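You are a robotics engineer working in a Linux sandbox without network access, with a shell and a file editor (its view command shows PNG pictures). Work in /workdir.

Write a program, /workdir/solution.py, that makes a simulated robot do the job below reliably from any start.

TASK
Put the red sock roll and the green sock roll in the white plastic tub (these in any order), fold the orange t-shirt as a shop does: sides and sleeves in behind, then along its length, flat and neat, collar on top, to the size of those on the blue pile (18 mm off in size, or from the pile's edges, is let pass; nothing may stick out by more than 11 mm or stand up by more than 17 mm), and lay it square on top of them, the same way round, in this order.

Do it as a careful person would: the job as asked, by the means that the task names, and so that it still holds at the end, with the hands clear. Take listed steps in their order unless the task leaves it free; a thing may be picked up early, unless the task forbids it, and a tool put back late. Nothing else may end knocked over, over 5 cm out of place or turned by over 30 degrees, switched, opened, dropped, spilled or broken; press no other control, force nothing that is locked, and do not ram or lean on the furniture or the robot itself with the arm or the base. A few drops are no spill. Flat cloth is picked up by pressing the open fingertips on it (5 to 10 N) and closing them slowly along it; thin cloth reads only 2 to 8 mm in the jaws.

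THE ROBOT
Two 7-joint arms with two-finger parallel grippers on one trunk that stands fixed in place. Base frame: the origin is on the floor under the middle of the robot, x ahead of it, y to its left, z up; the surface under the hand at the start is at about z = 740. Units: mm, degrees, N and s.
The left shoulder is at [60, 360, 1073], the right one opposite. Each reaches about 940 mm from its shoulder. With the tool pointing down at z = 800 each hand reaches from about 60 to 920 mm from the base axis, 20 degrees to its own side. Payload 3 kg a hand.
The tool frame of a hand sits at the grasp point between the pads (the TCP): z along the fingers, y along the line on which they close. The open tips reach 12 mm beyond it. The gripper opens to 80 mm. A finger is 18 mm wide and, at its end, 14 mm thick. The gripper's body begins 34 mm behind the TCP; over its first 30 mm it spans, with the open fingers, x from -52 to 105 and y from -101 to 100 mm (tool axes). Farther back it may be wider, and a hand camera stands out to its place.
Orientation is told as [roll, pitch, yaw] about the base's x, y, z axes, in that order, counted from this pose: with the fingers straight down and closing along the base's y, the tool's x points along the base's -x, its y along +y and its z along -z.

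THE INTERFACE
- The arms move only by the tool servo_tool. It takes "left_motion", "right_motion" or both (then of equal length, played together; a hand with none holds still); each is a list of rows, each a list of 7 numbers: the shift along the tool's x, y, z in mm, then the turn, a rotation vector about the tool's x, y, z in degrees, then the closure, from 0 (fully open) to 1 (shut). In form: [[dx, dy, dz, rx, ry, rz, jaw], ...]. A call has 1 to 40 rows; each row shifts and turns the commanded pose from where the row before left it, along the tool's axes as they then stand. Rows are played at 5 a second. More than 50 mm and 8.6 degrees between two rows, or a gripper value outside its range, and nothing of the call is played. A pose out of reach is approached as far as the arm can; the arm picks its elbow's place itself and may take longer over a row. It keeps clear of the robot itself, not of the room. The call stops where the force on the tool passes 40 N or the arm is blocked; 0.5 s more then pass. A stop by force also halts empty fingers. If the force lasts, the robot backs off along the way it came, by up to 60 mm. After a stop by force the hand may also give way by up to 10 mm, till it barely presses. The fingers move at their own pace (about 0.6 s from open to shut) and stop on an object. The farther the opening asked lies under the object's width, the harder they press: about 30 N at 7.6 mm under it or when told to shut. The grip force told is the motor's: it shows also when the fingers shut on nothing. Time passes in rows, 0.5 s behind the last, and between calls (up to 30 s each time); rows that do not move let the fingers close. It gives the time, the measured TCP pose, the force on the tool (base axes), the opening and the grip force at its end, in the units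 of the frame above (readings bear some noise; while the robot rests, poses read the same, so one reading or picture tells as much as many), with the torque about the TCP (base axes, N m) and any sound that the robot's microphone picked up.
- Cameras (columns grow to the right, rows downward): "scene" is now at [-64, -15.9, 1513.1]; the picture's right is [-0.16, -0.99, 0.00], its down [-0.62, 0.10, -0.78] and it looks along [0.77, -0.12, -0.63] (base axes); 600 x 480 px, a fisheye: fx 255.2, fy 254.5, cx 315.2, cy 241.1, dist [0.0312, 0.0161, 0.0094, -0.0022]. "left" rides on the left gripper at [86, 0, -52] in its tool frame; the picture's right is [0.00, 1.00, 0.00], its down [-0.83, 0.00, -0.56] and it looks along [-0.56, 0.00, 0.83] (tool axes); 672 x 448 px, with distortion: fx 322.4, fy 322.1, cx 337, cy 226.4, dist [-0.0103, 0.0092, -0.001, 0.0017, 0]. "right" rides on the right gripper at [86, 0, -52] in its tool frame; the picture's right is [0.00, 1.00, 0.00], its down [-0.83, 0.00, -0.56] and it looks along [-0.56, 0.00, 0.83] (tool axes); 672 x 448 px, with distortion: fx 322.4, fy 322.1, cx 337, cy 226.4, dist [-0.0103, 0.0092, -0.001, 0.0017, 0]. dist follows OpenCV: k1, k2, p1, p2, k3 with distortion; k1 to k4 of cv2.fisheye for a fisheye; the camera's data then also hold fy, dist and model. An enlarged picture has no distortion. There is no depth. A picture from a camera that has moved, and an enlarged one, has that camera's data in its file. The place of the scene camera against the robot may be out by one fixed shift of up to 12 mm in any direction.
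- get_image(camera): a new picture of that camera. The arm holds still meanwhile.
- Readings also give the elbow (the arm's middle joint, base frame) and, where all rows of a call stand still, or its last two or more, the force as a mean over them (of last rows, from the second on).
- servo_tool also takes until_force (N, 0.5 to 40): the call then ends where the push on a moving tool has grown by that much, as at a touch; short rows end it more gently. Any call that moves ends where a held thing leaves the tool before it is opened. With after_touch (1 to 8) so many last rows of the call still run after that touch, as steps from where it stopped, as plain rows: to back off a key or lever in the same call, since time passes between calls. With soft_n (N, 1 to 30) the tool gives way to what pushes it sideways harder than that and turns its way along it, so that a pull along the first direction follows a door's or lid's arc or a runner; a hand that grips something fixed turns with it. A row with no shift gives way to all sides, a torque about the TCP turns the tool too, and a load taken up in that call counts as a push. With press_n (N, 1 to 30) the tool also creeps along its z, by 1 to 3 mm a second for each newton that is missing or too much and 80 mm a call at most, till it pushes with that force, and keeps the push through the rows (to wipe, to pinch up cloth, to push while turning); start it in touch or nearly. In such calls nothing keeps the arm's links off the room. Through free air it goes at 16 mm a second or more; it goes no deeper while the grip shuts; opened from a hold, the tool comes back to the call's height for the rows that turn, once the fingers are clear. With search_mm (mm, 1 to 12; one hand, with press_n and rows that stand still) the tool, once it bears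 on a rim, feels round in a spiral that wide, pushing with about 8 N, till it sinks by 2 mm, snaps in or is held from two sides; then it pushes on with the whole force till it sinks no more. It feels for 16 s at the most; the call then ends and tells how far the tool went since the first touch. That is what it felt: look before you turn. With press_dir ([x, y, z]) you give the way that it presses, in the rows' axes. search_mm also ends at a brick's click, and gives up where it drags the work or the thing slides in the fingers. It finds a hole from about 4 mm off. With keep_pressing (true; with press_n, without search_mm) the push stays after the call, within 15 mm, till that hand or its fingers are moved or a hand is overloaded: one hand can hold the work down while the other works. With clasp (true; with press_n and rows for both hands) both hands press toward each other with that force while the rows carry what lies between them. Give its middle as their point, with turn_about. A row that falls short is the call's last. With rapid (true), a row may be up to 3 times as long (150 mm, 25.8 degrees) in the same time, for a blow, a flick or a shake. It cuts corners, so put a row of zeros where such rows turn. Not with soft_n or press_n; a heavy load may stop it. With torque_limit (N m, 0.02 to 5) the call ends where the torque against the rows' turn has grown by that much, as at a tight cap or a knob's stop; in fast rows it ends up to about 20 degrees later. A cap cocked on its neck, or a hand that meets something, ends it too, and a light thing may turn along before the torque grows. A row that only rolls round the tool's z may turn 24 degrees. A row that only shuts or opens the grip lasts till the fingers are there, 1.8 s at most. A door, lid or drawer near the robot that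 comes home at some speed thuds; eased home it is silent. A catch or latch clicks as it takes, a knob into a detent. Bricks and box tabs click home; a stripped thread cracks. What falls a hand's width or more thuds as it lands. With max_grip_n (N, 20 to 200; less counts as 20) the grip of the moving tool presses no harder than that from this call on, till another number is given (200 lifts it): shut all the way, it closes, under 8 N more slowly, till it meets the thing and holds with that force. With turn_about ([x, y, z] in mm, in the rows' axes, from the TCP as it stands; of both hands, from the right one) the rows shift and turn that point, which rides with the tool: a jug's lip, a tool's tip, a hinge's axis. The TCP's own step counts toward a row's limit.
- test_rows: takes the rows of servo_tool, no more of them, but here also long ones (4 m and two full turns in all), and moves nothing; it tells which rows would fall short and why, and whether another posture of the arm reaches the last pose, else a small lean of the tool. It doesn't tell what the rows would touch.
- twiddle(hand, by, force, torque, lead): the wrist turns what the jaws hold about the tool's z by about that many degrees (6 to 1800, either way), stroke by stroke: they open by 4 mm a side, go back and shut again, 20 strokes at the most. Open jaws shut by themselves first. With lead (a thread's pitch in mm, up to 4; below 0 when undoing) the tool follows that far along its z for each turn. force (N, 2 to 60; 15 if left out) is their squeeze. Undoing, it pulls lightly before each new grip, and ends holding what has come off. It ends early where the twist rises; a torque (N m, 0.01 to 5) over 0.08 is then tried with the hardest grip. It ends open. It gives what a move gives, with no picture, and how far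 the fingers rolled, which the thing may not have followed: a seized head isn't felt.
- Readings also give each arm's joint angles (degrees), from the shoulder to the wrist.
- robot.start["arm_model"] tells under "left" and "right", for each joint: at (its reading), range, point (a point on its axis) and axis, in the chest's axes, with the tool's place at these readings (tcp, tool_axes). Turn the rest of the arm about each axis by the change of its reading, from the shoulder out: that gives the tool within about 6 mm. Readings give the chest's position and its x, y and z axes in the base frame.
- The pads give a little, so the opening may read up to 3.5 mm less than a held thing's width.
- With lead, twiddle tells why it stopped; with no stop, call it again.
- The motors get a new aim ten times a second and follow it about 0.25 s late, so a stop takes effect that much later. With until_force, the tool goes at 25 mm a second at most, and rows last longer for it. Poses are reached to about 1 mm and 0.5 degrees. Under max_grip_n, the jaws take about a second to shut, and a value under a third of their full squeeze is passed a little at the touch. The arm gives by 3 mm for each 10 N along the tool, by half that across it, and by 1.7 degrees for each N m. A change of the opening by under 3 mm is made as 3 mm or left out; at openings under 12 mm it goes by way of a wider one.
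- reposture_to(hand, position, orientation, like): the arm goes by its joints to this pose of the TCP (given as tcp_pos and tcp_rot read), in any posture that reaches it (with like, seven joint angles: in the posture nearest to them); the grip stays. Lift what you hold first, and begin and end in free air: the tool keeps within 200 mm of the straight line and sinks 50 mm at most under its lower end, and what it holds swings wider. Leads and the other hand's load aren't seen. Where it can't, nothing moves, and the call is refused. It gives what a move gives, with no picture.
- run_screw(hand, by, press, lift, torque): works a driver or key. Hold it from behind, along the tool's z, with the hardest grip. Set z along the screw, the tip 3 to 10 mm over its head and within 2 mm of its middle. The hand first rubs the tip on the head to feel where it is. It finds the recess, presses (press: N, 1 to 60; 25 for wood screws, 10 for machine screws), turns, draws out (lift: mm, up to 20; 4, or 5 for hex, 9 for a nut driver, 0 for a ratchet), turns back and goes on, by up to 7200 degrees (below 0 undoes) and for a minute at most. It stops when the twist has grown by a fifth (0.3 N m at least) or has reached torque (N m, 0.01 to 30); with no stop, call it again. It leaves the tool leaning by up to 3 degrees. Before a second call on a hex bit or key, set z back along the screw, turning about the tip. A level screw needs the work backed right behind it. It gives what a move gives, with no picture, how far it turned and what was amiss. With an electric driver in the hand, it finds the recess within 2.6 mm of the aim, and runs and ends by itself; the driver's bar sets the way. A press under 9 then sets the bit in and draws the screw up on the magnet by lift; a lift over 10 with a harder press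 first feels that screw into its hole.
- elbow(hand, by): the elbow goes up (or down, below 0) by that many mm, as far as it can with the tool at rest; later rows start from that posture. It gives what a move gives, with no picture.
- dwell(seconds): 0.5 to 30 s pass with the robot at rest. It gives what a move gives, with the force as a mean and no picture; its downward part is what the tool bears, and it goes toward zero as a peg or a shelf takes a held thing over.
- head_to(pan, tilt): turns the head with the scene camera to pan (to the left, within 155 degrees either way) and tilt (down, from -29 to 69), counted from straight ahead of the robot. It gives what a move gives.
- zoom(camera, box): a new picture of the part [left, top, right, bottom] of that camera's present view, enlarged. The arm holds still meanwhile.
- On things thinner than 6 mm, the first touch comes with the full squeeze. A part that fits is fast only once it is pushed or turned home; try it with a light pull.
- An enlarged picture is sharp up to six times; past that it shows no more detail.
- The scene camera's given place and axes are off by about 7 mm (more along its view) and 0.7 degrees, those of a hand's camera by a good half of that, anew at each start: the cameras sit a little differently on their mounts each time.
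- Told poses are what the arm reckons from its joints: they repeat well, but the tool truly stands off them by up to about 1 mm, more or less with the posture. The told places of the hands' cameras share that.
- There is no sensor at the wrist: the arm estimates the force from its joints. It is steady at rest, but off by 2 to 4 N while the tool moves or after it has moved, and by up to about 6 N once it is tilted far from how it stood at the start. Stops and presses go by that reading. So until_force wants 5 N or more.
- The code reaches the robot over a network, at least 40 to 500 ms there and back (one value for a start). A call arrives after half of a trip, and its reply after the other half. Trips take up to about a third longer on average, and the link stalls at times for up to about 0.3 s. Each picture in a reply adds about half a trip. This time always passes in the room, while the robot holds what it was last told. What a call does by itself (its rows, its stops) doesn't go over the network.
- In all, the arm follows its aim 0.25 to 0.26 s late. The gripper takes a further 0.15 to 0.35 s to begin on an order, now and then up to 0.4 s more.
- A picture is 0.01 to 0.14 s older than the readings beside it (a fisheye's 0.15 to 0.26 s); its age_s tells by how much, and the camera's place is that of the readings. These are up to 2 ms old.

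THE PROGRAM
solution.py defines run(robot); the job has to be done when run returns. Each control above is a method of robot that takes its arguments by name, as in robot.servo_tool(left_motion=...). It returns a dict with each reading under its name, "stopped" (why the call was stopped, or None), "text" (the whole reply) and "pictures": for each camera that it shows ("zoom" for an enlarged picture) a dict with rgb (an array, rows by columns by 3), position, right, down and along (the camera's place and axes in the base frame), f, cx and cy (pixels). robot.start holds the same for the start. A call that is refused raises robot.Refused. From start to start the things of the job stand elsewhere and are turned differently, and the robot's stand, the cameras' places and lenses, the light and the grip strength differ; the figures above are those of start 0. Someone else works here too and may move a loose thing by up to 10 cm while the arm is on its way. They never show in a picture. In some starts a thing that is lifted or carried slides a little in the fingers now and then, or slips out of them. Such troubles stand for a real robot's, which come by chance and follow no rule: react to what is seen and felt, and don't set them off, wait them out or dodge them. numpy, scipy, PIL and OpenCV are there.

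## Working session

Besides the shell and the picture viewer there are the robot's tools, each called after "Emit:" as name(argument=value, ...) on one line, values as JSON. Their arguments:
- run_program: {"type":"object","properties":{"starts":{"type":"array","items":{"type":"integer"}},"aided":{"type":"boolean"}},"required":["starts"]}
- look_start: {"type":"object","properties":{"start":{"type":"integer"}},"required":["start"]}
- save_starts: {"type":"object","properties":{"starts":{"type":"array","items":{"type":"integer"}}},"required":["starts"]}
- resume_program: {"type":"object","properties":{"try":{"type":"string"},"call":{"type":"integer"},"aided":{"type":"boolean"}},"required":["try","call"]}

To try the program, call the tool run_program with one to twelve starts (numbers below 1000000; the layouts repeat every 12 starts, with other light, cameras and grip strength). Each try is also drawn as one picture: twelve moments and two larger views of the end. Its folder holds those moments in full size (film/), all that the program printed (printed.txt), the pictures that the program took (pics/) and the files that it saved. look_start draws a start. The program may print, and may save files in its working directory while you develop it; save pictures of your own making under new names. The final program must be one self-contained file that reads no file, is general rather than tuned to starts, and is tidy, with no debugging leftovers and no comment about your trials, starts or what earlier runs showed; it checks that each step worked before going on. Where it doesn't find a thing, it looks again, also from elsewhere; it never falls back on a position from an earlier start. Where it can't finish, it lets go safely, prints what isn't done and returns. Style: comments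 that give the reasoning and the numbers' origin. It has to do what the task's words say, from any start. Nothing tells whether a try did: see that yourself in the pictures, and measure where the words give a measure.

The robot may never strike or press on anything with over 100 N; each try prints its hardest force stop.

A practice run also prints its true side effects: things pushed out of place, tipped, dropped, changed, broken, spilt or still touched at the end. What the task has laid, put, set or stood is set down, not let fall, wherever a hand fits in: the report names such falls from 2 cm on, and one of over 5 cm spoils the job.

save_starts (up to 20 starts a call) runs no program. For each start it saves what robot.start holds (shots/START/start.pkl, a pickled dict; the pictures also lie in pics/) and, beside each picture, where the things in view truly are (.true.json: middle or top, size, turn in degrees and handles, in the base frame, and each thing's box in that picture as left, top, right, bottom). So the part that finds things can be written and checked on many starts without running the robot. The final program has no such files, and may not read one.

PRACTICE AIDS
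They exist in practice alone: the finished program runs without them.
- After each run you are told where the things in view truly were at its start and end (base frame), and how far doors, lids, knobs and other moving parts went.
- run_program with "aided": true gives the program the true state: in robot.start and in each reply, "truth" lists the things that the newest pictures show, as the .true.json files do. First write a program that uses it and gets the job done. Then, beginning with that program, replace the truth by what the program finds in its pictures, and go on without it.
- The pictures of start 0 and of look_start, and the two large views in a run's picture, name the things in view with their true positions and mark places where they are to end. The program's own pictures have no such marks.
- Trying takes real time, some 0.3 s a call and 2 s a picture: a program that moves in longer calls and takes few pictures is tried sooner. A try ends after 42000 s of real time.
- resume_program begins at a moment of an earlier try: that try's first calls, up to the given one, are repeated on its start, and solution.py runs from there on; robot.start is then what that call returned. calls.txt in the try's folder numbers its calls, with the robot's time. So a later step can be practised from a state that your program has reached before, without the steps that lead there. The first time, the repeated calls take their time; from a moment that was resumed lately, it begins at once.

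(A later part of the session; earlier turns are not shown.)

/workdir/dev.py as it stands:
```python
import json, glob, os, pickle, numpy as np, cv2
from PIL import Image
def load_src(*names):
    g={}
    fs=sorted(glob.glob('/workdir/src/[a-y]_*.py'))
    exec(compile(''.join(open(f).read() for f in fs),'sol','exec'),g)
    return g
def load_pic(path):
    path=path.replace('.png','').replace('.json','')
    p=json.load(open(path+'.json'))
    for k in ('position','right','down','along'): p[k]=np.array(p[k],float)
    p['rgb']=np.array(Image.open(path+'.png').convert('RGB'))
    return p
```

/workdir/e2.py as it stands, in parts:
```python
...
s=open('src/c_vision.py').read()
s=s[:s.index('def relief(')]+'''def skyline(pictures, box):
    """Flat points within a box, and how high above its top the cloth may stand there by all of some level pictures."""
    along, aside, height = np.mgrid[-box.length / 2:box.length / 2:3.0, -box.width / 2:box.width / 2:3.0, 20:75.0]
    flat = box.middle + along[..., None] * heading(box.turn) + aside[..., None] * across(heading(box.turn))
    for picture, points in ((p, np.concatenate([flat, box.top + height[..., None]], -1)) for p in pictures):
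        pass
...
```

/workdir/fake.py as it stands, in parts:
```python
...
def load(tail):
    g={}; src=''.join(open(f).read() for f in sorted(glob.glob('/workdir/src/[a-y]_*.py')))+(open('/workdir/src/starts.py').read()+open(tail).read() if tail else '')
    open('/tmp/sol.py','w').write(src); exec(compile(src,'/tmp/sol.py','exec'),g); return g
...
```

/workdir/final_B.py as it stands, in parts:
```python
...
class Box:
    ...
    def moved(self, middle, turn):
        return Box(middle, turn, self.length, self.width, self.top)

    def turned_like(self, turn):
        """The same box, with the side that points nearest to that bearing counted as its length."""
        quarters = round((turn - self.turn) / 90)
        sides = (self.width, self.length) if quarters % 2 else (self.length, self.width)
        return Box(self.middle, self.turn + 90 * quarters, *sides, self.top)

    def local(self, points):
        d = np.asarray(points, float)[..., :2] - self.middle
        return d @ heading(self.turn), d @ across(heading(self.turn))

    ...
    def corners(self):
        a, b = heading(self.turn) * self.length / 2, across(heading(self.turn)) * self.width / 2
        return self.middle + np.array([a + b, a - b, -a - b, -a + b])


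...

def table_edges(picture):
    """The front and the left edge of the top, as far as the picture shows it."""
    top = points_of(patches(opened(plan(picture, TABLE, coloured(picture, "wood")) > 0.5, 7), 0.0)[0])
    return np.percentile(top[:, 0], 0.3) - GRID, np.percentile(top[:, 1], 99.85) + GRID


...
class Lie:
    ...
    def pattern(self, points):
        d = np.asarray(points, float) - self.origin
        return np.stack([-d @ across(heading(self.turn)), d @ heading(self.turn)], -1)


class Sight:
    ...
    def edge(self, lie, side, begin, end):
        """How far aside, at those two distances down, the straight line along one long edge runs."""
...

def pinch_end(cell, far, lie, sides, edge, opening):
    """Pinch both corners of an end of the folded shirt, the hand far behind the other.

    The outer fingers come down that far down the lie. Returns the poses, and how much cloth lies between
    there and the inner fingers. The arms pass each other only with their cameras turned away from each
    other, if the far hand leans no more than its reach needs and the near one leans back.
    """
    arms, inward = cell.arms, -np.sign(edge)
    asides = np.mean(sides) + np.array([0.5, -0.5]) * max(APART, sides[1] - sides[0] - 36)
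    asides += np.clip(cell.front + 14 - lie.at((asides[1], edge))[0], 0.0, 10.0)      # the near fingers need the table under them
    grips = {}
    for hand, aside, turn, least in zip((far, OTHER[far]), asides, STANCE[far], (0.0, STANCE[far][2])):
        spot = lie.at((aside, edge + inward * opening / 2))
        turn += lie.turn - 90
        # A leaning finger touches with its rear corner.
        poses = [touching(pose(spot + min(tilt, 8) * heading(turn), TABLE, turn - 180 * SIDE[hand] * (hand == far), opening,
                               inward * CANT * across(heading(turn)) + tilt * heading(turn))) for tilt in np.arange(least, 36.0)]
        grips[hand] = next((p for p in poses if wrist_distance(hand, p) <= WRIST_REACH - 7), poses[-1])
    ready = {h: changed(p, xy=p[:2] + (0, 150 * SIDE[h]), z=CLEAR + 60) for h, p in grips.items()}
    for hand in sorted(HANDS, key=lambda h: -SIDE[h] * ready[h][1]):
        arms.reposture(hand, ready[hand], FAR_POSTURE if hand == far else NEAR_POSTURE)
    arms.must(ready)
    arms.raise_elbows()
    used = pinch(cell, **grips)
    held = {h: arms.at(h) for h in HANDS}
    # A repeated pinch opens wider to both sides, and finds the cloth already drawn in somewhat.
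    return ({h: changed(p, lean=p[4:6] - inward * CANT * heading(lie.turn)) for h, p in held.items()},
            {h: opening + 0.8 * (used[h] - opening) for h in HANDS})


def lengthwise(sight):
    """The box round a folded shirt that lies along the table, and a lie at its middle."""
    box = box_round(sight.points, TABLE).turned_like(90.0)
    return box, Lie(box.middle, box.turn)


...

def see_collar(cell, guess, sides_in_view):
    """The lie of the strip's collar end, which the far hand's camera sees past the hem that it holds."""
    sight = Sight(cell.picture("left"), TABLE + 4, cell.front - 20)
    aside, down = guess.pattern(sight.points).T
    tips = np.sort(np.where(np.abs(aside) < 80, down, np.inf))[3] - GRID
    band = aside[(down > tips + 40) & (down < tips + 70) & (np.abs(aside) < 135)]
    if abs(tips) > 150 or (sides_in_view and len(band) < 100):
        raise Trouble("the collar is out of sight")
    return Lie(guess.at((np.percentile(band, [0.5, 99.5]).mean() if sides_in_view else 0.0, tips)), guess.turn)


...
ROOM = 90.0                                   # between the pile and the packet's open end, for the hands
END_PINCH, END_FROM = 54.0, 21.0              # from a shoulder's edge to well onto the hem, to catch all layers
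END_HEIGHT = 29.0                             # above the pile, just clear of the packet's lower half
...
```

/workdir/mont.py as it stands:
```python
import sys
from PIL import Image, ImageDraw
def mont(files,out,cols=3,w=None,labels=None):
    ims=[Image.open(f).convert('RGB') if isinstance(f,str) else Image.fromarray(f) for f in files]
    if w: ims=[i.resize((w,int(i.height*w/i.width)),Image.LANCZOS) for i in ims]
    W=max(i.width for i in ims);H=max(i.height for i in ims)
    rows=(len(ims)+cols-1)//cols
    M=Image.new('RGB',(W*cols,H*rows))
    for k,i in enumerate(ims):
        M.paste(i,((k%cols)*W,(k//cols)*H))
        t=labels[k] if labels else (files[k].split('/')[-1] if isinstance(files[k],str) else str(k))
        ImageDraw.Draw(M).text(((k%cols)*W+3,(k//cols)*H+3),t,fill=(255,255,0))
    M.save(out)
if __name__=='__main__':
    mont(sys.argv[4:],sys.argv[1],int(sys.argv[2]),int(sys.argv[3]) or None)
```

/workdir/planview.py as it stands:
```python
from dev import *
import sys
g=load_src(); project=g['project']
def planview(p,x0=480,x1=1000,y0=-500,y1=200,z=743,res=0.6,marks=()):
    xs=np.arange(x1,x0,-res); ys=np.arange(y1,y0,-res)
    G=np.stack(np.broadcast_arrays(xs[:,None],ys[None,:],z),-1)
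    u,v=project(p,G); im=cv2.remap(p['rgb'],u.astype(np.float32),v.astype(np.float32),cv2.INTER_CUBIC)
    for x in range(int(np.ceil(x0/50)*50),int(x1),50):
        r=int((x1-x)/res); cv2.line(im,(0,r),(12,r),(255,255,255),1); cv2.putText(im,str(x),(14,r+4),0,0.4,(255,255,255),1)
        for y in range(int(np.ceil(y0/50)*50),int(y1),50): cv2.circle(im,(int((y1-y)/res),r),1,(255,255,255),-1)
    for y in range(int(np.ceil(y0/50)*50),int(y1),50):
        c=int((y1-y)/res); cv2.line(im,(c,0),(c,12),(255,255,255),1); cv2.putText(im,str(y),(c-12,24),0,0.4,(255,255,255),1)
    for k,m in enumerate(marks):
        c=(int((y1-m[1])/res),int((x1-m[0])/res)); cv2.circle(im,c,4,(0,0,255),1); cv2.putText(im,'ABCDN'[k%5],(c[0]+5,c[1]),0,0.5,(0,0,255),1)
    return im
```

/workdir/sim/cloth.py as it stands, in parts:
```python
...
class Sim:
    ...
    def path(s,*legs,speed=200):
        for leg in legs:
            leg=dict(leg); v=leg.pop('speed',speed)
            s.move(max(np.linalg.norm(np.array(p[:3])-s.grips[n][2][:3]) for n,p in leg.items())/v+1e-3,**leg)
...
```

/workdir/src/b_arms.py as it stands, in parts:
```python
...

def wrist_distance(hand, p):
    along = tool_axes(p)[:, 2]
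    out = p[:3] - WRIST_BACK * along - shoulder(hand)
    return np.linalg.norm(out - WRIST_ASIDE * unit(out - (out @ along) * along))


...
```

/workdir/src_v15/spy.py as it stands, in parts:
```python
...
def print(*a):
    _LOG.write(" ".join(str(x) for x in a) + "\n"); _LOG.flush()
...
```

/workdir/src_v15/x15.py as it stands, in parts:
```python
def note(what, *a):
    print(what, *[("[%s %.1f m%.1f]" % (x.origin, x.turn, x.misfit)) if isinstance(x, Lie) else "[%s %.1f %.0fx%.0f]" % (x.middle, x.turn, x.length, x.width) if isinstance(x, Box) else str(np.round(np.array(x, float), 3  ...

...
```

View /workdir/runs/031_start100/film.png

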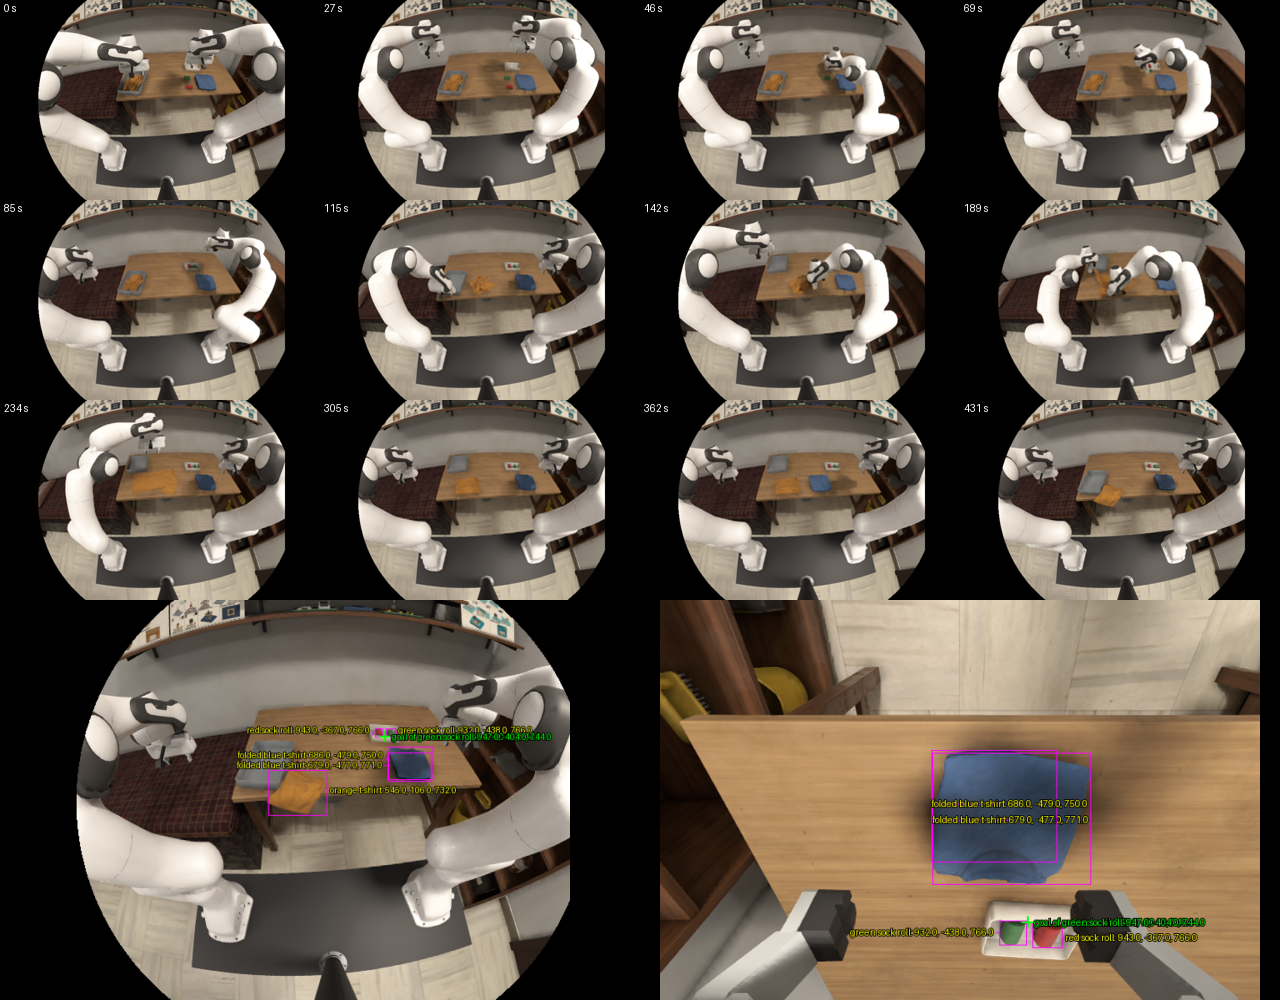

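```bash
cd /workdir && sed -n 128,175p runs/031_start100/calls.txt | tr '\n' ';'; echo; ls runs/031_start100/pics | grep png | tail -14 | tr '\n' ' '
cat > ev.py <<'EOF'
"""evaluate unaided runs offline"""
from dev import *
import sys, re
from mont import mont
from planview import planview
g=load_src(); g['note']=lambda *a:0
np.set_printoptions(precision=0,suppress=True,linewidth=200)
CAM=np.linalg.inv(np.array([[0,1,0],[-.829,0,-.559],[-.559,0,.829]]).T)
def pics(run):
    fs=[f for f in sorted(glob.glob(run+'/pics/*.png')) if not os.path.basename(f).startswith('000')]
    P=[]
    for f in fs:
        p=load_pic(f); p['hand']=re.search('left|right',os.path.basename(f))[0]; p['name']=os.path.basename(f)[:3]
        p['tool']=np.stack([p['right'],p['down'],p['along']],1)@CAM; P.append(p)
    c=run+'/errors.pkl'
    if not os.path.exists(c): pickle.dump(g['mount_errors'](P[:6]),open(c,'wb'))
    E=pickle.load(open(c,'rb'))
    return [g['remounted'](p,E[p['hand']]) for p in P]
def is_side(p): return abs(p['along'][2])<0.2
def is_down(p): return p['hand']=='right' and -0.3<p['along'][0]<-0.1 and False
if __name__=='__main__':
    for run in sorted(glob.glob('runs/%s_start*'%sys.argv[1])):
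        P=pics(run); print(run,*['%s%s(%d,%d,%d|%.2f)'%(p['name'],p['hand'][0],*p['position'],p['along'][2]) for p in P[-20:]])
EOF
python3 ev.py 031 | cut -c1-700
```

```text
128 313.0 s servo_tool;129 316.4 s servo_tool;130 318.1 s servo_tool;131 323.9 s servo_tool;132 324.6 s servo_tool;133 328.4 s servo_tool;134 328.4 s get_image;135 329.5 s servo_tool;136 329.6 s get_image;137 331.2 s servo_tool;138 331.9 s reposture_to;139 334.7 s reposture_to;140 337.7 s servo_tool;141 337.7 s get_image;142 341.1 s reposture_to;143 345.2 s reposture_to;144 346.5 s servo_tool;145 347.3 s elbow;146 348.2 s elbow;147 351.1 s servo_tool;148 352.7 s servo_tool;149 355.2 s servo_tool;150 357.9 s reposture_to;151 361.8 s reposture_to;152 366.8 s servo_tool;153 367.8 s servo_tool;154 370.9 s servo_tool;155 371.8 s servo_tool;156 378.6 s servo_tool;157 379.3 s servo_tool;158 381.6 s servo_tool;159 381.7 s get_image;160 383.0 s servo_tool;161 383.0 s get_image;162 384.1 s servo_tool;163 384.2 s get_image;164 385.5 s servo_tool;165 385.5 s get_image;166 387.2 s servo_tool;167 387.3 s get_image;168 388.6 s servo_tool;169 388.6 s get_image;170 391.9 s servo_tool;171 392.0 s get_image;172 394.2 s servo_tool;173 397.4 s servo_tool;174 398.5 s servo_tool;175 401.8 s servo_tool;
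153_left.png 157_right.png 167_right.png 169_right.png 174_left.png 195_left.png 197_left.png 199_left.png 201_left.png 203_left.png 205_left.png 207_left.png 217_right.png 222_right.png runs/031_start100 109r(594,-28,1184|-0.91) 119l(594,44,1176|-0.91) 128l(595,44,1176|-0.91) 134l(594,142,1175|-0.91) 144l(827,179,971|-0.82) 146l(849,94,914|-0.82) 153l(646,63,1088|-0.94) 157r(600,-484,1191|-0.94) 167r(604,-204,1189|-0.95) 169r(659,-207,1145|-0.97) 174l(647,63,1087|-0.94) 195l(592,270,1175|-0.90) 197l(605,270,1186|-0.96) 199l(593,332,1175|-0.90) 201l(605,331,1185|-0.96) 203l(594,131,1175|-0.90) 205l(604,132,1185|-0.96) 207l(593,529,1175|-0.90) 217r(602,-482,1189|-0.95) 222r(876,-399,1148|-0.99)
runs/031_start101 158r(606,-414,1179|-0.94) 168r(605,-200,1180|-0.94) 170r(667,-199,1133|-0.97) 175l(629,60,1101|-0.97) 185l(468,120,847|-0.48) 186r(820,55,897|-0.87) 194r(670,-198,1132|-0.97) 204r(606,-416,1179|-0.94) 206r(417,-332,815|-0.02) 209r(410,-448,814|-0.02) 211r(449,-557,813|-0.02) 233r(410,-448,815|-0.01) 235r(450,-557,813|-0.02) 237r(474,-236,814|-0.02) 251r(408,-447,816|-0.03) 253r(449,-557,816|-0.01) 256r(471,-236,815|-0.01) 261r(667,-411,1135|-0.97) 273l(586,261,1177|-0.88) 278r(846,-365,1138|-0.99)
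runs/031_start102 148l(590,169,1176|-0.91) 158l(832,178,971|-0.83) 160l(844,96,914|-0.83) 167l(637,60,1091|-0.95) 171r(600,-424,1185|-0.93) 181r(601,-209,1187|-0.93) 183r(666,-211,1141|-0.96) 188l(634,59,1092|-0.95) 198l(483,106,841|-0.47) 199r(837,57,905|-0.91) 207r(666,-208,1140|-0.96) 210r(422,-110,812|-0.00) 212r(405,-228,814|-0.01) 214r(441,-346,814|-0.00) 233r(422,-110,814|-0.00) 235r(404,-197,826|-0.09) 242r(479,-16,815|-0.01) 247r(667,-209,1141|-0.96) 259l(589,467,1174|-0.90) 264r(866,-189,1147|-0.99)
runs/031_start103 169r(596,-422,1187|-0.92) 180r(599,-210,1188|-0.93) 182r(666,-212,1144|-0.96) 187l(635,59,1103|-0.96) 197l(471,108,852|-0.47) 198r(832,55,906|-0.88) 207r(668,-210,1142|-0.96) 216r(595,-398,1187|-0.92) 219r(422,-325,812|-0.01) 221r(416,-445,814|-0.01) 223r(461,-559,813|-0.01) 241r(415,-446,815|-0.02) 243r(461,-559,814|-0.01) 245r(474,-222,813|-0.01) 259r(416,-446,816|-0.01) 261r(462,-559,815|-0.00) 263r(474,-223,816|-0.01) 269r(678,-401,1145|-0.97) 281l(588,320,1179|-0.88) 286r(871,-291,1149|-0.99)
runs/031_start104 175l(827,180,980|-0.83) 177l(839,101,922|-0.83) 184l(643,58,1098|-0.95) 187r(598,-418,1187|-0.93) 197r(598,-203,1187|-0.93) 199r(669,-206,1142|-0.96) 205l(644,58,1097|-0.95) 214l(484,110,851|-0.48) 215r(837,49,909|-0.91) 223r(672,-208,1140|-0.96) 233r(596,-314,1184|-0.92) 235r(444,-189,814|-0.01) 237r(419,-306,814|-0.02) 239r(443,-425,813|-0.02) 258r(447,-188,814|-0.01) 264r(445,-424,813|-0.01) 266r(513,-99,816|-0.01) 272r(681,-306,1140|-0.96) 283l(589,393,1178|-0.88) 289r(873,-274,1148|-0.99)
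runs/031_start105 151l(827,182,979|-0.83) 154l(824,98,922|-0.82) 160l(630,56,1102|-0.96) 164r(598,-435,1188|-0.92) 174r(602,-209,1190|-0.93) 176r(671,-207,1143|-0.96) 181l(628,55,1100|-0.97) 192l(468,114,850|-0.47) 193r(826,42,900|-0.84) 201r(672,-205,1142|-0.96) 211r(601,-433,1188|-0.93) 213r(429,-331,814|-0.01) 215r(411,-451,813|-0.01) 217r(447,-567,814|-0.01) 240r(411,-451,814|-0.01) 242r(446,-567,813|-0.01) 244r(490,-237,816|-0.01) 249r(679,-429,1145|-0.97) 261l(590,308,1180|-0.89) 267r(864,-330,1148|-0.99)
runs/031_start106 158l(819,174,973|-0.83) 161l(822,87,915|-0.83) 167l(638,56,1091|-0.96) 171r(603,-419,1187|-0.95) 181r(603,-213,1188|-0.95) 183r(652,-211,1139|-0.97) 188l(637,56,1090|-0.96) 198l(483,107,847|-0.48) 199r(828,37,897|-0.86) 207r(652,-210,1138|-0.97) 217r(603,-333,1185|-0.95) 219r(411,-238,814|-0.02) 226r(430,-472,813|-0.02) 228r(468,-145,815|-0.02) 255r(428,-471,815|-0.02) 257r(469,-146,814|-0.02) 259r(490,-545,815|-0.02) 264r(655,-336,1141|-0.97) 276l(597,419,1173|-0.90) 282r(838,-259,1144|-0.99)
runs/031_start107 156l(825,180,966|-0.82) 159l(816,100,909|-0.82) 166l(626,57,1091|-0.97) 169r(601,-511,1184|-0.94) 179r(601,-205,1184|-0.94) 181r(662,-208,1138|-0.97) 186l(626,54,1090|-0.97) 196l(473,113,841|-0.47) 197r(823,43,892|-0.84) 205r(663,-207,1138|-0.97) 215r(600,-512,1184|-0.94) 217r(415,-419,813|-0.02) 220r(404,-535,814|-0.02) 222r(441,-649,814|-0.02) 244r(404,-535,815|-0.02) 246r(441,-648,814|-0.01) 248r(473,-322,813|-0.01) 254r(663,-505,1138|-0.97) 266l(592,221,1168|-0.89) 271r(870,-430,1143|-0.99)
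runs/031_start108 183r(603,-206,1189|-0.94) 185r(672,-211,1142|-0.97) 190l(637,59,1102|-0.95) 200l(482,116,850|-0.47) 201r(835,44,909|-0.91) 209r(672,-210,1142|-0.96) 219r(601,-392,1186|-0.93) 221r(422,-312,813|-0.02) 223r(415,-431,813|-0.02) 225r(457,-545,813|-0.02) 248r(415,-430,815|-0.02) 250r(458,-545,814|-0.02) 252r(475,-212,815|-0.02) 257r(678,-390,1143|-0.97) 264r(431,-314,812|-0.02) 266r(424,-434,814|-0.02) 268r(469,-546,813|-0.03) 273r(685,-386,1141|-0.96) 286l(585,372,1181|-0.88) 291r(868,-321,1149|-0.99)
runs/031_start109 173l(822,178,976|-0.83) 175l(822,93,917|-0.83) 182l(638,55,1094|-0.96) 185r(596,-415,1184|-0.93) 195r(598,-209,1186|-0.93) 197r(665,-209,1141|-0.96) 202l(640,55,1093|-0.96) 213l(482,112,849|-0.48) 214r(832,41,897|-0.85) 221r(667,-213,1140|-0.96) 231r(597,-374,1187|-0.93) 233r(417,-279,814|-0.00) 236r(406,-399,812|-0.01) 238r(447,-514,814|-0.01) 260r(405,-400,815|-0.01) 262r(447,-513,814|-0.01) 264r(469,-182,814|-0.01) 270r(665,-361,1141|-0.97) 281l(592,329,1171|-0.87) 287r(850,-280,1145|-0.99)
runs/031_start110 176r(596,-528,1191|-0.94) 186r(598,-203,1190|-0.94) 188r(659,-203,1146|-0.97) 193l(632,58,1100|-0.97) 203l(471,119,849|-0.48) 204r(831,46,904|-0.87) 212r(662,-201,1144|-0.97) 222r(596,-526,1190|-0.94) 224r(456,-357,814|-0.02) 226r(407,-469,814|-0.02) 228r(407,-590,813|-0.02) 251r(407,-467,814|-0.01) 253r(407,-591,814|-0.02) 255r(540,-281,816|-0.02) 265r(458,-353,818|-0.02) 271r(409,-589,816|-0.01) 273r(539,-281,816|-0.02) 278r(662,-522,1142|-0.96) 290l(593,194,1185|-0.91) 296r(867,-446,1148|-0.99)
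runs/031_start111 145l(833,178,979|-0.83) 148l(841,98,921|-0.83) 155l(636,55,1099|-0.95) 158r(598,-425,1185|-0.92) 168r(599,-208,1186|-0.93) 170r(666,-208,1140|-0.96) 176l(638,55,1097|-0.95) 186l(479,113,847|-0.48) 187r(838,43,905|-0.88) 195r(666,-207,1138|-0.96) 205r(598,-425,1186|-0.92) 207r(432,-324,814|-0.01) 209r(414,-442,812|0.00) 211r(444,-558,814|-0.01) 229r(413,-442,815|-0.01) 232r(445,-558,814|-0.01) 234r(496,-231,813|-0.00) 239r(677,-427,1142|-0.97) 251l(590,293,1184|-0.91) 257r(856,-337,1145|-0.99)
```

```bash
cd /workdir && cat > ev2.py <<'EOF'
from ev import *
Box,Lie=g['Box'],g['Lie']
class C:
    def __init__(s,pile,p): s.boxes={'pile':pile}; s.p=p
    def view_down(s,*a): return s.p
def truth(run):
    return TR[run.split('start')[1]]
TR={'101':(684,-412,5),'102':None,'103':(698,-392,9),'104':(700,-311,3),'105':(700,-429,5),'106':(678,-329,1),'107':(685,-506,2),'108':(699,-388,17),'109':(687,-368,8),'110':(684,-525,-5),'111':(693,-422,1)}
def analyse(run):
    P=pics(run)
    k=[i for i,p in enumerate(P) if is_side(p)]
    if not k: return
    low=[i for i,p in enumerate(P) if p['hand']=='right' and p['position'][2]<930 and not is_side(p) and i>len(P)-25 and p['position'][0]>780][-1]
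    first=P[low+1]; bare=[p for p in P[:low] if p['hand']=='right' and p['position'][2]>1100][-1]
    pile0=g['find_box'](bare,'pile').turned_like(0)
    last=P[k[-1]+1]
    out=[]
    s,b,pl=g['see_stack'](C(pile0,first)); out.append((first,s,b,pl))
    full=[p for p in P[low+2:k[0]]]
    t=TR.get(run.split('start')[1])
    pile1=pl
    if full:
        f=g['find_box'](full[-1],'full pile').turned_like(0); pile1=pl.moved(f.middle,f.turn)
    s,b,pl=g['see_stack'](C(pile1,last)); out.append((last,s,b,pl))
    groups=[]
    for i in k:
        if not groups or len(groups[-1])==3: groups.append([])
        groups[-1].append(P[i])
    return out,groups,pile1,t
if __name__=='__main__':
  ims=[];lab=[]
  for run in sorted(glob.glob('runs/%s_start*'%sys.argv[1])):
    r=analyse(run)
    if not r: continue
    out,groups,pile1,t=r
    print(run)
    for j,(p,s,b,pl) in enumerate(out):
        sides=s.sides(b); usual=np.median(sides,axis=1); o=(np.array([b.length,b.width]*2)/2-usual); notch=(usual-sides.min(1))
        bey=s.sides(pl).max(1)-np.tile(g['PILE_SIZE'],2)/2
        line='  %s %.0fx%.0f out %s notch %s beyond %s turn %.1f seam %.2f'%(p['name'],b.length,b.width,o,notch,bey,b.turn-pl.turn,g['collar_at'](p,s.z,b))
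        if j and t:
            T=Box(t[:2],t[2],244,215,781); line+=' | vs truth %s %.1f pile est %s %.1f'%(s.sides(T).max(1)-np.array([122,107.5]*2),b.turn-t[2],pl.middle-t[:2],pl.turn-t[2])
        print(line)
    hs=[]
    for G in groups:
        sp,h=g['skyline'](G,Box(pile1.middle,pile1.turn,255,228,781)); lim=np.median([p['position'][2] for p in G])-781
        steep=(h-lim)/np.linalg.norm(sp-G[1]['position'][:2],axis=1); q=np.transpose(pile1.local(sp))
        hs.append('lim %.0f max %.0f h %.0f at %s'%(lim,h.max(),h[np.argmax(steep)],q[np.argmax(steep)]))
    print('  ',' | '.join(hs))
    p,s,b,pl=out[-1]; c=np.array(t[:2]) if t else pl.middle; T=Box(c,t[2] if t else pl.turn,244,215,781)
    im=planview(p,c[0]-150,c[0]+150,c[1]-145,c[1]+145,z=795,res=0.75); cs=T.corners()
    cv2.polylines(im,[np.c_[(c[1]+145-cs[:,1])/0.75,(c[0]+150-cs[:,0])/0.75].astype(np.int32)],True,(255,0,0),1)
    ims.append(im); lab.append(run[-3:])
  mont(ims,'view/a.png',4,labels=lab)
EOF
python3 ev2.py 031
```

```text
runs/031_start101
  194 236x218 out [2. 9. 3. 1.] notch [ 5.  4. 11.  3.] beyond [-7. 10.  4. -3.] turn 1.6 seam 0.10
  261 232x218 out [2. 6. 3. 1.] notch [ 4.  4. 12.  5.] beyond [-8.  3. -1.  1.] turn 0.3 seam 0.10 | vs truth [-14.   5.   5.   3.] 3.0 pile est [-7. -0.] 2.7
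   lim 34 max 40 h 39 at [-71.  57.] | lim 33 max 36 h 36 at [-49. -66.] | lim 36 max 34 h 33 at [20. 51.]
runs/031_start102
  207 234x214 out [1. 1. 1. 5.] notch [1. 4. 3. 4.] beyond [ 0. 10.  3. -4.] turn -5.1 seam 0.10
  247 237x212 out [2. 2. 2. 2.] notch [2. 3. 4. 2.] beyond [ 1. 10.  3. -4.] turn -4.2 seam 0.10
   lim 33 max 42 h 42 at [-59.  51.] | lim 34 max 34 h 34 at [-91. -18.]
runs/031_start103
  207 239x217 out [3. 1. 2. 6.] notch [ 2. 12.  3.  1.] beyond [-8. -2.  6.  1.] turn 0.0 seam 0.10
  269 239x218 out [3. 1. 2. 5.] notch [ 2. 10.  2.  1.] beyond [-3.  4.  1. -3.] turn 0.1 seam 0.10 | vs truth [-10.  -3.   5.   4.] 0.3 pile est [-4. -7.] 0.2
   lim 33 max 42 h 42 at [86. 60.] | lim 33 max 35 h 35 at [44. 90.] | lim 35 max 32 h 32 at [-53.  99.]
runs/031_start104
  223 232x213 out [6. 2. 1. 1.] notch [2. 2. 4. 2.] beyond [-0. 10. -1. -2.] turn -3.2 seam 0.10
  272 232x214 out [4. 2. 2. 0.] notch [3. 2. 3. 2.] beyond [-6.  1. -2. -0.] turn 0.0 seam 0.10 | vs truth [-7.  5.  1.  0.] -3.0 pile est [-1.  3.] -3.0
   lim 33 max 35 h 35 at [58. 75.] | lim 34 max 32 h 30 at [100. -87.]
runs/031_start105
  201 239x222 out [1. 1. 2. 8.] notch [ 2. 11.  8.  5.] beyond [-8.  7.  6.  0.] turn -0.5 seam 0.10
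  249 239x219 out [2. 1. 2. 6.] notch [ 1. 13.  6.  3.] beyond [-2.  3.  0.  2.] turn -0.1 seam 0.10 | vs truth [-12.   3.   7.   0.] -0.3 pile est [-9. -0.] -0.2
   lim 33 max 41 h 41 at [-97. -87.] | lim 34 max 33 h 33 at [-31.  90.]
runs/031_start106
  207 232x221 out [1. 2. 1. 5.] notch [8. 4. 3. 4.] beyond [-8.  2.  6. 15.] turn 4.0 seam 0.09
  264 232x222 out [2. 1. 2. 5.] notch [7. 4. 4. 4.] beyond [-6.  5. -3.  4.] turn 0.5 seam 0.09 | vs truth [-13.   2.   7.  17.] 4.2 pile est [-8. -8.] 3.7
   lim 33 max 35 h 35 at [86.  3.] | lim 34 max 33 h 33 at [-73. -99.]
runs/031_start107
  205 231x209 out [1. 2. 2. 4.] notch [1. 8. 6. 3.] beyond [-6.  2.  1. -3.] turn 3.3 seam 0.10
  254 230x207 out [2. 2. 2. 4.] notch [2. 8. 5. 3.] beyond [-7. -2. -5. -4.] turn 0.4 seam 0.10 | vs truth [-11.  -2.  -0.   2.] 4.6 pile est [-7. -0.] 4.2
   lim 33 max 44 h 44 at [98. 48.] | lim 33 max 34 h 34 at [-112.  -33.]
runs/031_start108
  209 239x209 out [17.  2.  1.  8.] notch [6. 2. 5. 7.] beyond [ 4. 15. 10. -3.] turn -8.4 seam 0.09
  273 242x209 out [14.  2.  4.  6.] notch [10.  6.  4.  5.] beyond [-14.   2.  14.  -4.] turn 1.0 seam 0.10 | vs truth [-3. 12. 12. -0.] -7.1 pile est [ 2. -1.] -8.1
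   lim 33 max 42 h 42 at [62. 72.] | lim 34 max 34 h 34 at [ 31. -75.] | lim 32 max 33 h 33 at [-77. -69.]
runs/031_start109
  221 231x217 out [2. 2. 1. 2.] notch [ 7.  5. 10.  1.] beyond [-7. 10. -3. -8.] turn -0.1 seam 0.10
  270 231x218 out [2. 2. 2. 3.] notch [7. 4. 8. 2.] beyond [-6.  3. -4.  1.] turn -0.1 seam 0.10 | vs truth [-10.   9.  -2.  -6.] -0.5 pile est [-4.  5.] -0.3
   lim 33 max 40 h 39 at [-44.  87.] | lim 33 max 33 h 33 at [-86.  93.]
runs/031_start110
  212 232x224 out [4. 2. 1. 6.] notch [6. 5. 3. 8.] beyond [ 5. 16.  2. -3.] turn -5.9 seam 0.10
  278 233x223 out [2. 1. 1. 4.] notch [ 5. 10.  3.  8.] beyond [-6.  4. -3.  5.] turn 0.2 seam 0.10 | vs truth [ 1. 12.  4.  4.] -7.0 pile est [-2. -0.] -7.2
   lim 33 max 38 h 38 at [-73. -51.] | lim 34 max 35 h 35 at [73. 87.] | lim 36 max 33 h 33 at [-82.  81.]
runs/031_start111
  195 245x216 out [6. 4. 3. 1.] notch [7. 7. 7. 2.] beyond [-1.  3.  3.  4.] turn 2.0 seam 0.09
  239 243x218 out [6. 5. 2. 1.] notch [6. 6. 7. 2.] beyond [-1.  2.  3.  2.] turn 0.0 seam 0.09 | vs truth [-5. -2.  3. 10.] 1.9 pile est [-1. -6.] 1.9
   lim 34 max 38 h 38 at [ 86. -48.] | lim 33 max 32 h 32 at [-68. 111.]
```

View /workdir/view/a.png

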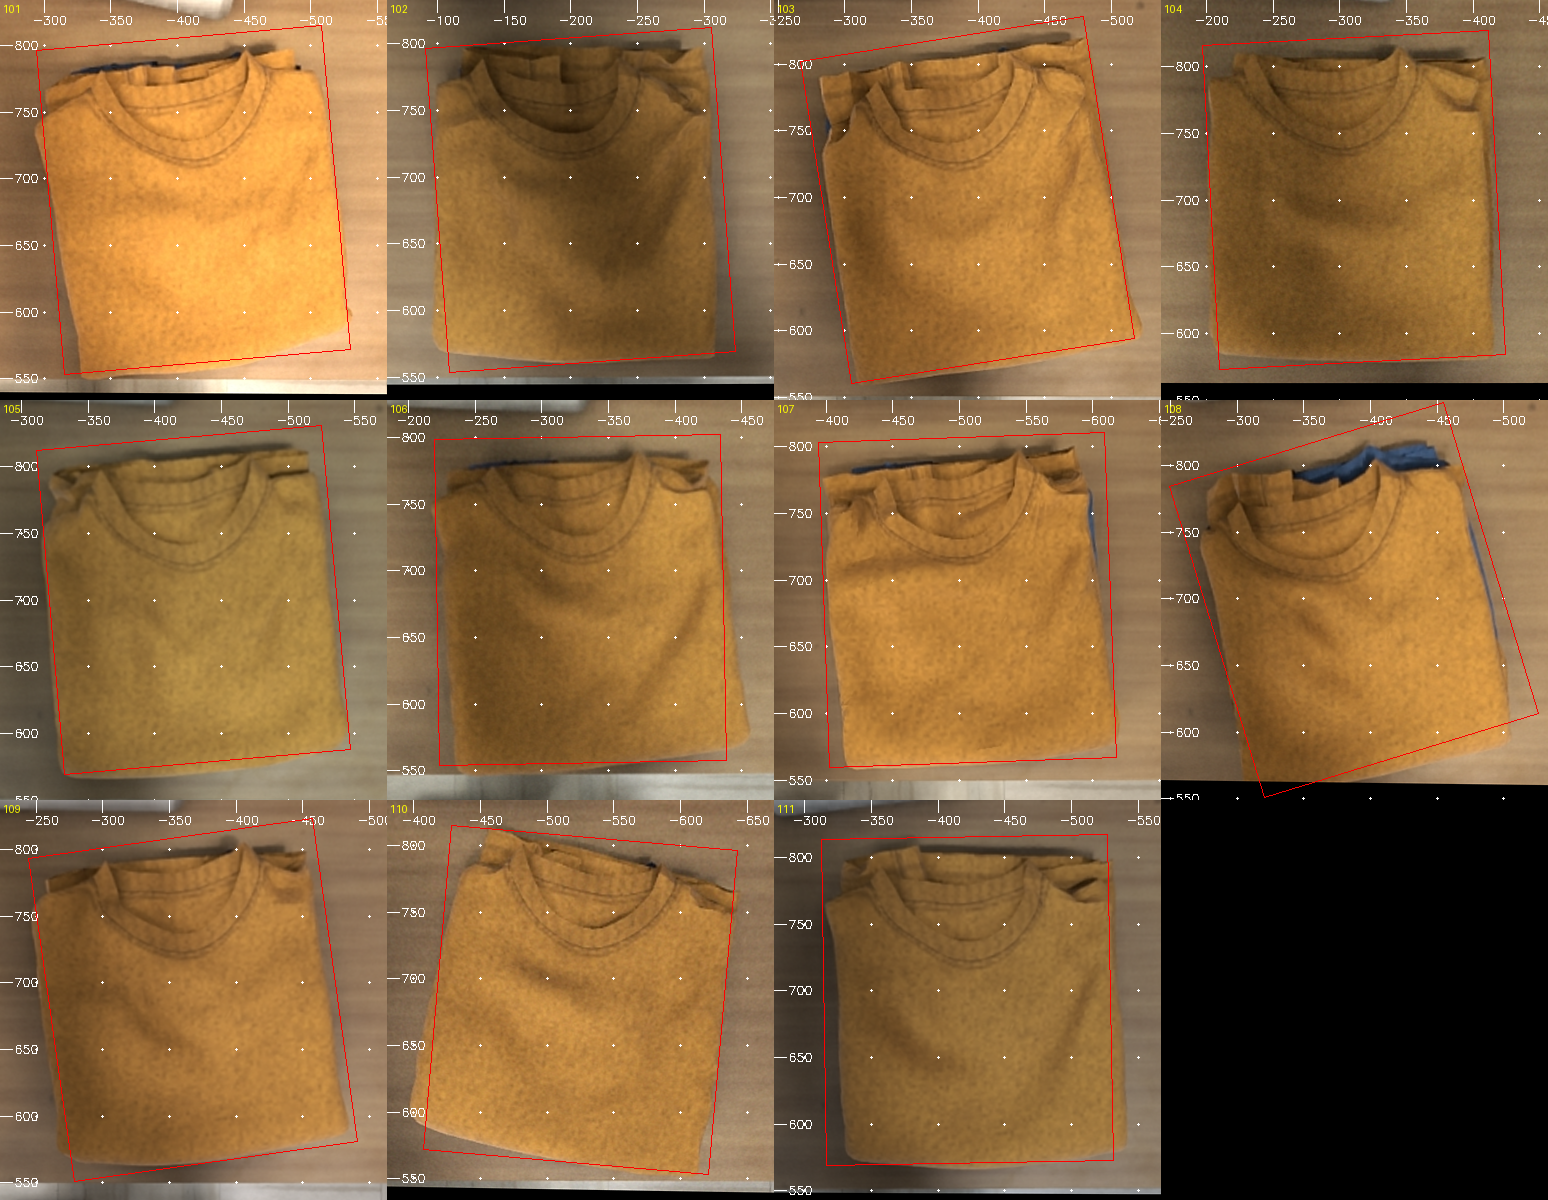

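```bash
cd /workdir && cat > ev3.py <<'EOF'
from ev import *
import kin
Box,Lie=g['Box'],g['Lie']
class Stop(Exception): pass
class A:
    def reposture(s,*a): pass
    def must(s,*a): pass
    def raise_elbows(s): pass
class C:
    arms=A()
def grab(cell,**grips): raise Stop(grips)
g['pinch']=grab
np.set_printoptions(precision=1)
ims=[];lab=[];G={}
for run in sorted(glob.glob('runs/%s_start*'%sys.argv[1])):
    P=pics(run); front=g['table_edges'](P[0])[0]; c=C(); c.front=front
    k=[i for i,p in enumerate(P) if p['hand']=='left' and 1080<p['position'][2]<1110 and 40<p['position'][1]<80]
    p=P[k[1]]; sight=g['Sight'](p,752,front-20); box,lie=g['lengthwise'](sight)
    near,far=(sight.edge(lie,side,-90.,90.) for side in (-1,1))
    # collar from the two held views
    collar=Lie((front+g['INSET']+g['WIDTH']/2-2,-5.),90.)
    for q,f in ((P[k[0]-2],True),(P[k[0]-1],False)):
        c.picture=lambda h,q=q:q; collar=g['see_collar'](c,collar,f)
    tips=lie.pattern(collar.origin)[1]
    try: g['pinch_end'](c,'right',lie,(near[0],far[0]),tips+g['END_FROM'],g['END_PINCH'])
    except Stop as e: grips=e.args[0]
    G[run[-3:]]=(front,grips)
    print(run[-3:],'front %.0f'%front,'box',box.middle,'%.1f %.0fx%.0f'%(box.turn,box.length,box.width),'near',near,'far',far,'collar',collar.origin,*grips.values(),'wd %.0f'%g['wrist_distance']('right',grips['right']))
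    im=planview(p,510,800,-50,270,z=752,res=0.8)
    for q in grips.values():
        d=g['across'](g['heading'](q[3]))*q[6]/2
        a,b=[(int((270-v[1])/0.8),int((800-v[0])/0.8)) for v in (q[:2]+d,q[:2]-d)]; cv2.line(im,a,b,(255,0,0),2)
    ims.append(im); lab.append(run[-3:])
mont(ims,'view/a.png',4,labels=lab); pickle.dump(G,open('grips_B.pkl','wb'))
EOF
python3 ev3.py 031
```

```text
100 front 530 box [673.2 118. ] 92.8 253x211 near [-103.2  -99.9] far [103.6 103.1] collar [671.5 -12. ] [774.1  42.1 744.2 190.8  12.2   5.4  54. ] [596.4  31.6 746.2  -3.2  27.1   1.5  54. ] wd 697Traceback (most recent call last):
  File "/workdir/ev3.py", line 23, in <module>
    c.picture=lambda h,q=q:q; collar=g['see_collar'](c,collar,f)
                                     ~~~~~~~~~~~~~~~^^^^^^^^^^^^
  File "sol", line 1434, in see_collar
Trouble: the collar is out of sight
```

View /workdir/view/a.png

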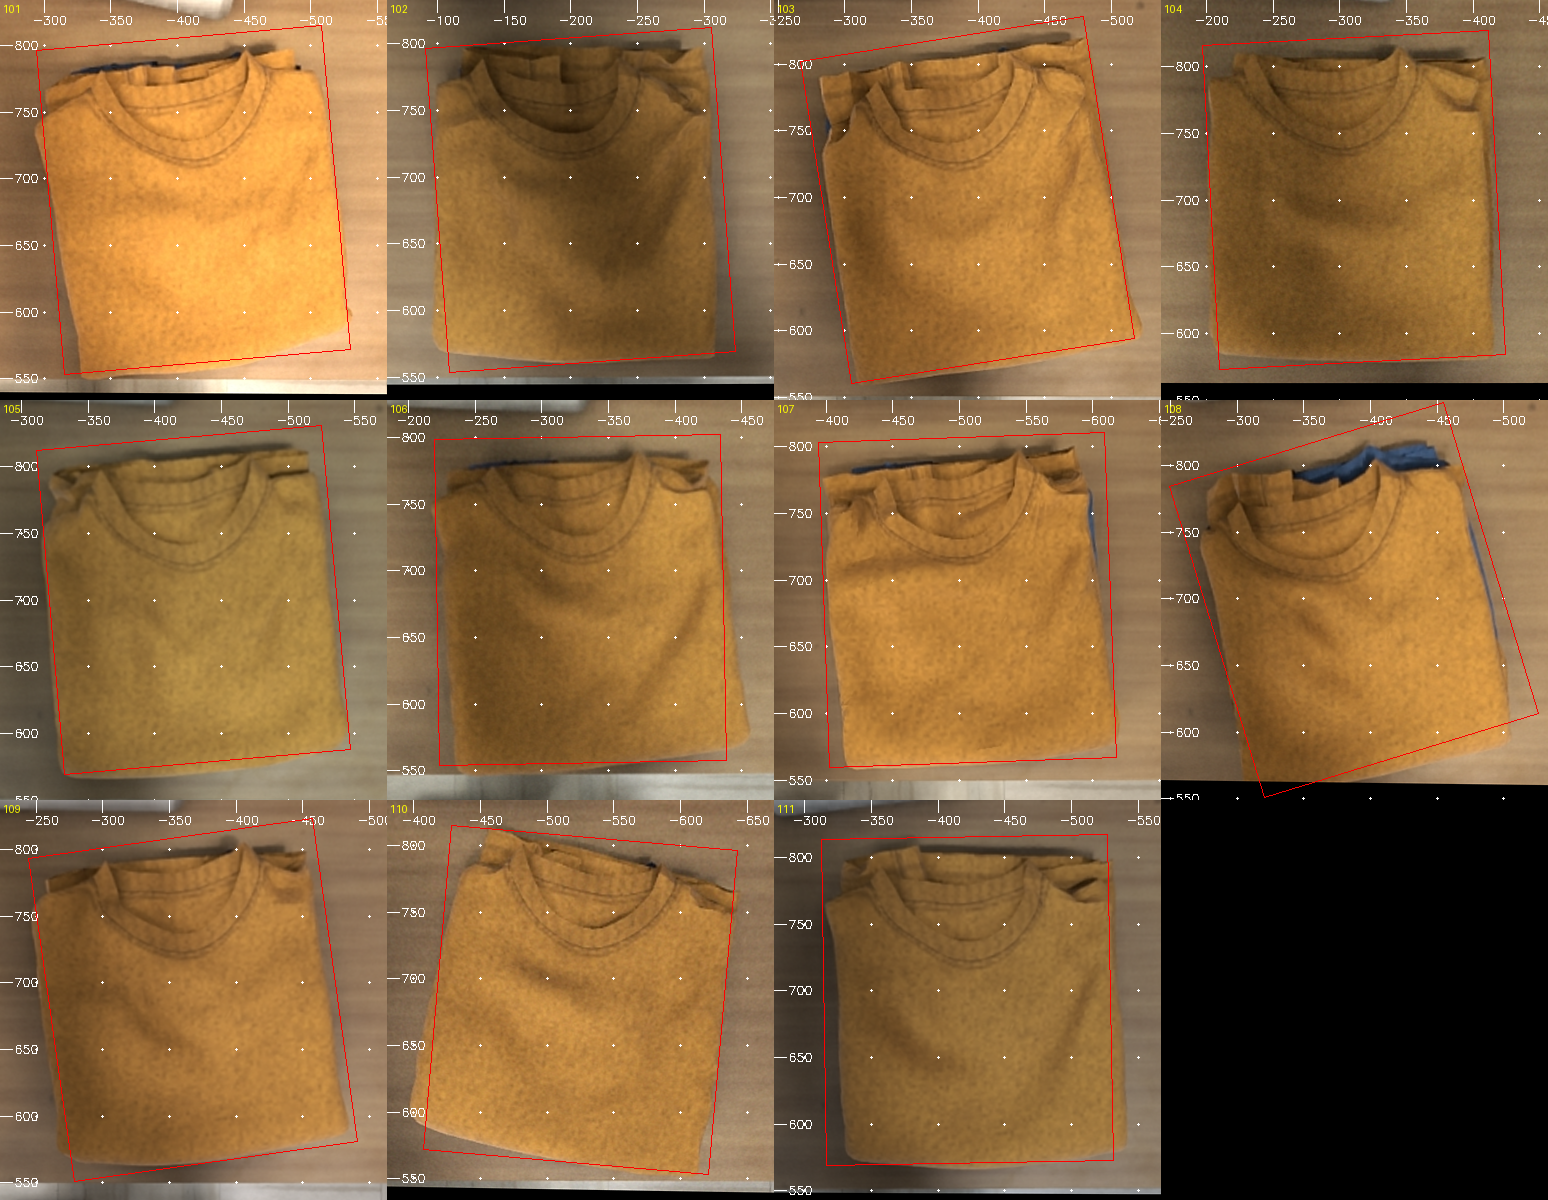

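```bash
cd /workdir && sed -i "s/and 40<p\['position'\]\[1\]<80\]/and 40<p['position'][1]<80 and p['position'][0]>610][-2:]/" ev3.py && python3 ev3.py 031
```

```text
100 front 530 box [673.2 118. ] 92.8 253x211 near [-103.2  -99.9] far [103.6 103.1] collar [671.5 -12. ] [774.1  42.1 744.2 190.8  12.2   5.4  54. ] [596.4  31.6 746.2  -3.2  27.1   1.5  54. ] wd 697
101 front 530 box [653.1 116. ] 90.6 250x215 near [-105.7 -103.9] far [104.5 101. ] collar [649.8  -7.5] [747.3  42.3 742.9 188.6   4.5   3.7  54. ] [572.3  38.8 746.2  -5.4  27.2   0.5  54. ] wd 697
102 front 530 box [664.4 114.8] 93.1 251x210 near [-104.4  -98.4] far [103.8  99.4] collar [664. -15.] [765.3  39.7 743.7 191.1   9.2   4.9  54. ] [587.6  28.1 746.2  -2.9  27.1   1.6  54. ] wd 697
103 front 530 box [659.8 113.2] 93.2 254x219 near [-108.4 -104.6] far [ 96.9 110. ] collar [653.5 -15. ] [753.2  39.5 743.1 191.2   5.3   4.1  54. ] [577.6  28.  746.2  -2.8  27.1   1.7  54. ] wd 698
104 front 530 box [666.6 113. ] 91.6 251x211 near [-101.6 -103.7] far [102.1 104.2] collar [663.2 -13.5] [765.9  38.5 743.7 189.6   9.4   4.6  54. ] [588.   31.6 746.2  -4.4  27.2   0.9  54. ] wd 697
105 front 530 box [650.5 112.5] 90.0 254x218 near [-104.3 -105.9] far [108.1 106.2] collar [646.8 -15. ] [744.3  33.4 742.6 188.    2.6   3.4  54. ] [571.3  32.2 746.2  -6.   27.2   0.2  54. ] wd 697
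106 front 529 box [655.8 109.4] 90.4 260x215 near [-105.2 -104.1] far [104.  104.9] collar [652.8 -22.5] [746.9  26.5 742.5 188.4   1.5   3.3  54. ] [574.8  24.1 746.2  -5.6  27.2   0.4  54. ] wd 699
107 front 530 box [650.5 111.6] 89.5 253x208 near [-101.6 -101.1] far [ 98.7 102.8] collar [643. -15.] [738.4  32.3 742.3 187.5   0.6   3.1  54. ] [567.3  32.9 746.2  -6.5  27.2  -0.1  54. ] wd 697
108 front 532 box [666.2 117. ] 90.0 256x207 near [ -96.9 -102.4] far [101.5  95.5] collar [661.  -13.5] [765.5  35.6 743.5 188.    8.5   4.2  54. ] [587.5  33.7 746.2  -6.   27.2   0.2  54. ] wd 698
109 front 530 box [655.7 111.7] 90.0 258x216 near [-107.2 -100.9] far [107.7  99.1] collar [649.8 -19.5] [748.4  28.9 742.6 188.    2.6   3.4  54. ] [574.5  27.7 746.2  -6.   27.2   0.2  54. ] wd 698
110 front 530 box [655.8 119.2] 90.0 255x216 near [-105.8 -105.8] far [104.5 105.9] collar [649.  -10.5] [749.1  38.2 742.9 188.    4.5   3.7  54. ] [574.1  36.7 746.2  -6.   27.2   0.2  54. ] wd 697
111 front 529 box [664.4 111.9] 90.5 256x217 near [-107.6 -106.1] far [104.7 107.1] collar [660.2 -16.5] [759.6  33.3 743.2 188.5   6.5   4.   54. ] [582.6  30.  746.2  -5.5  27.2   0.4  54. ] wd 698
```

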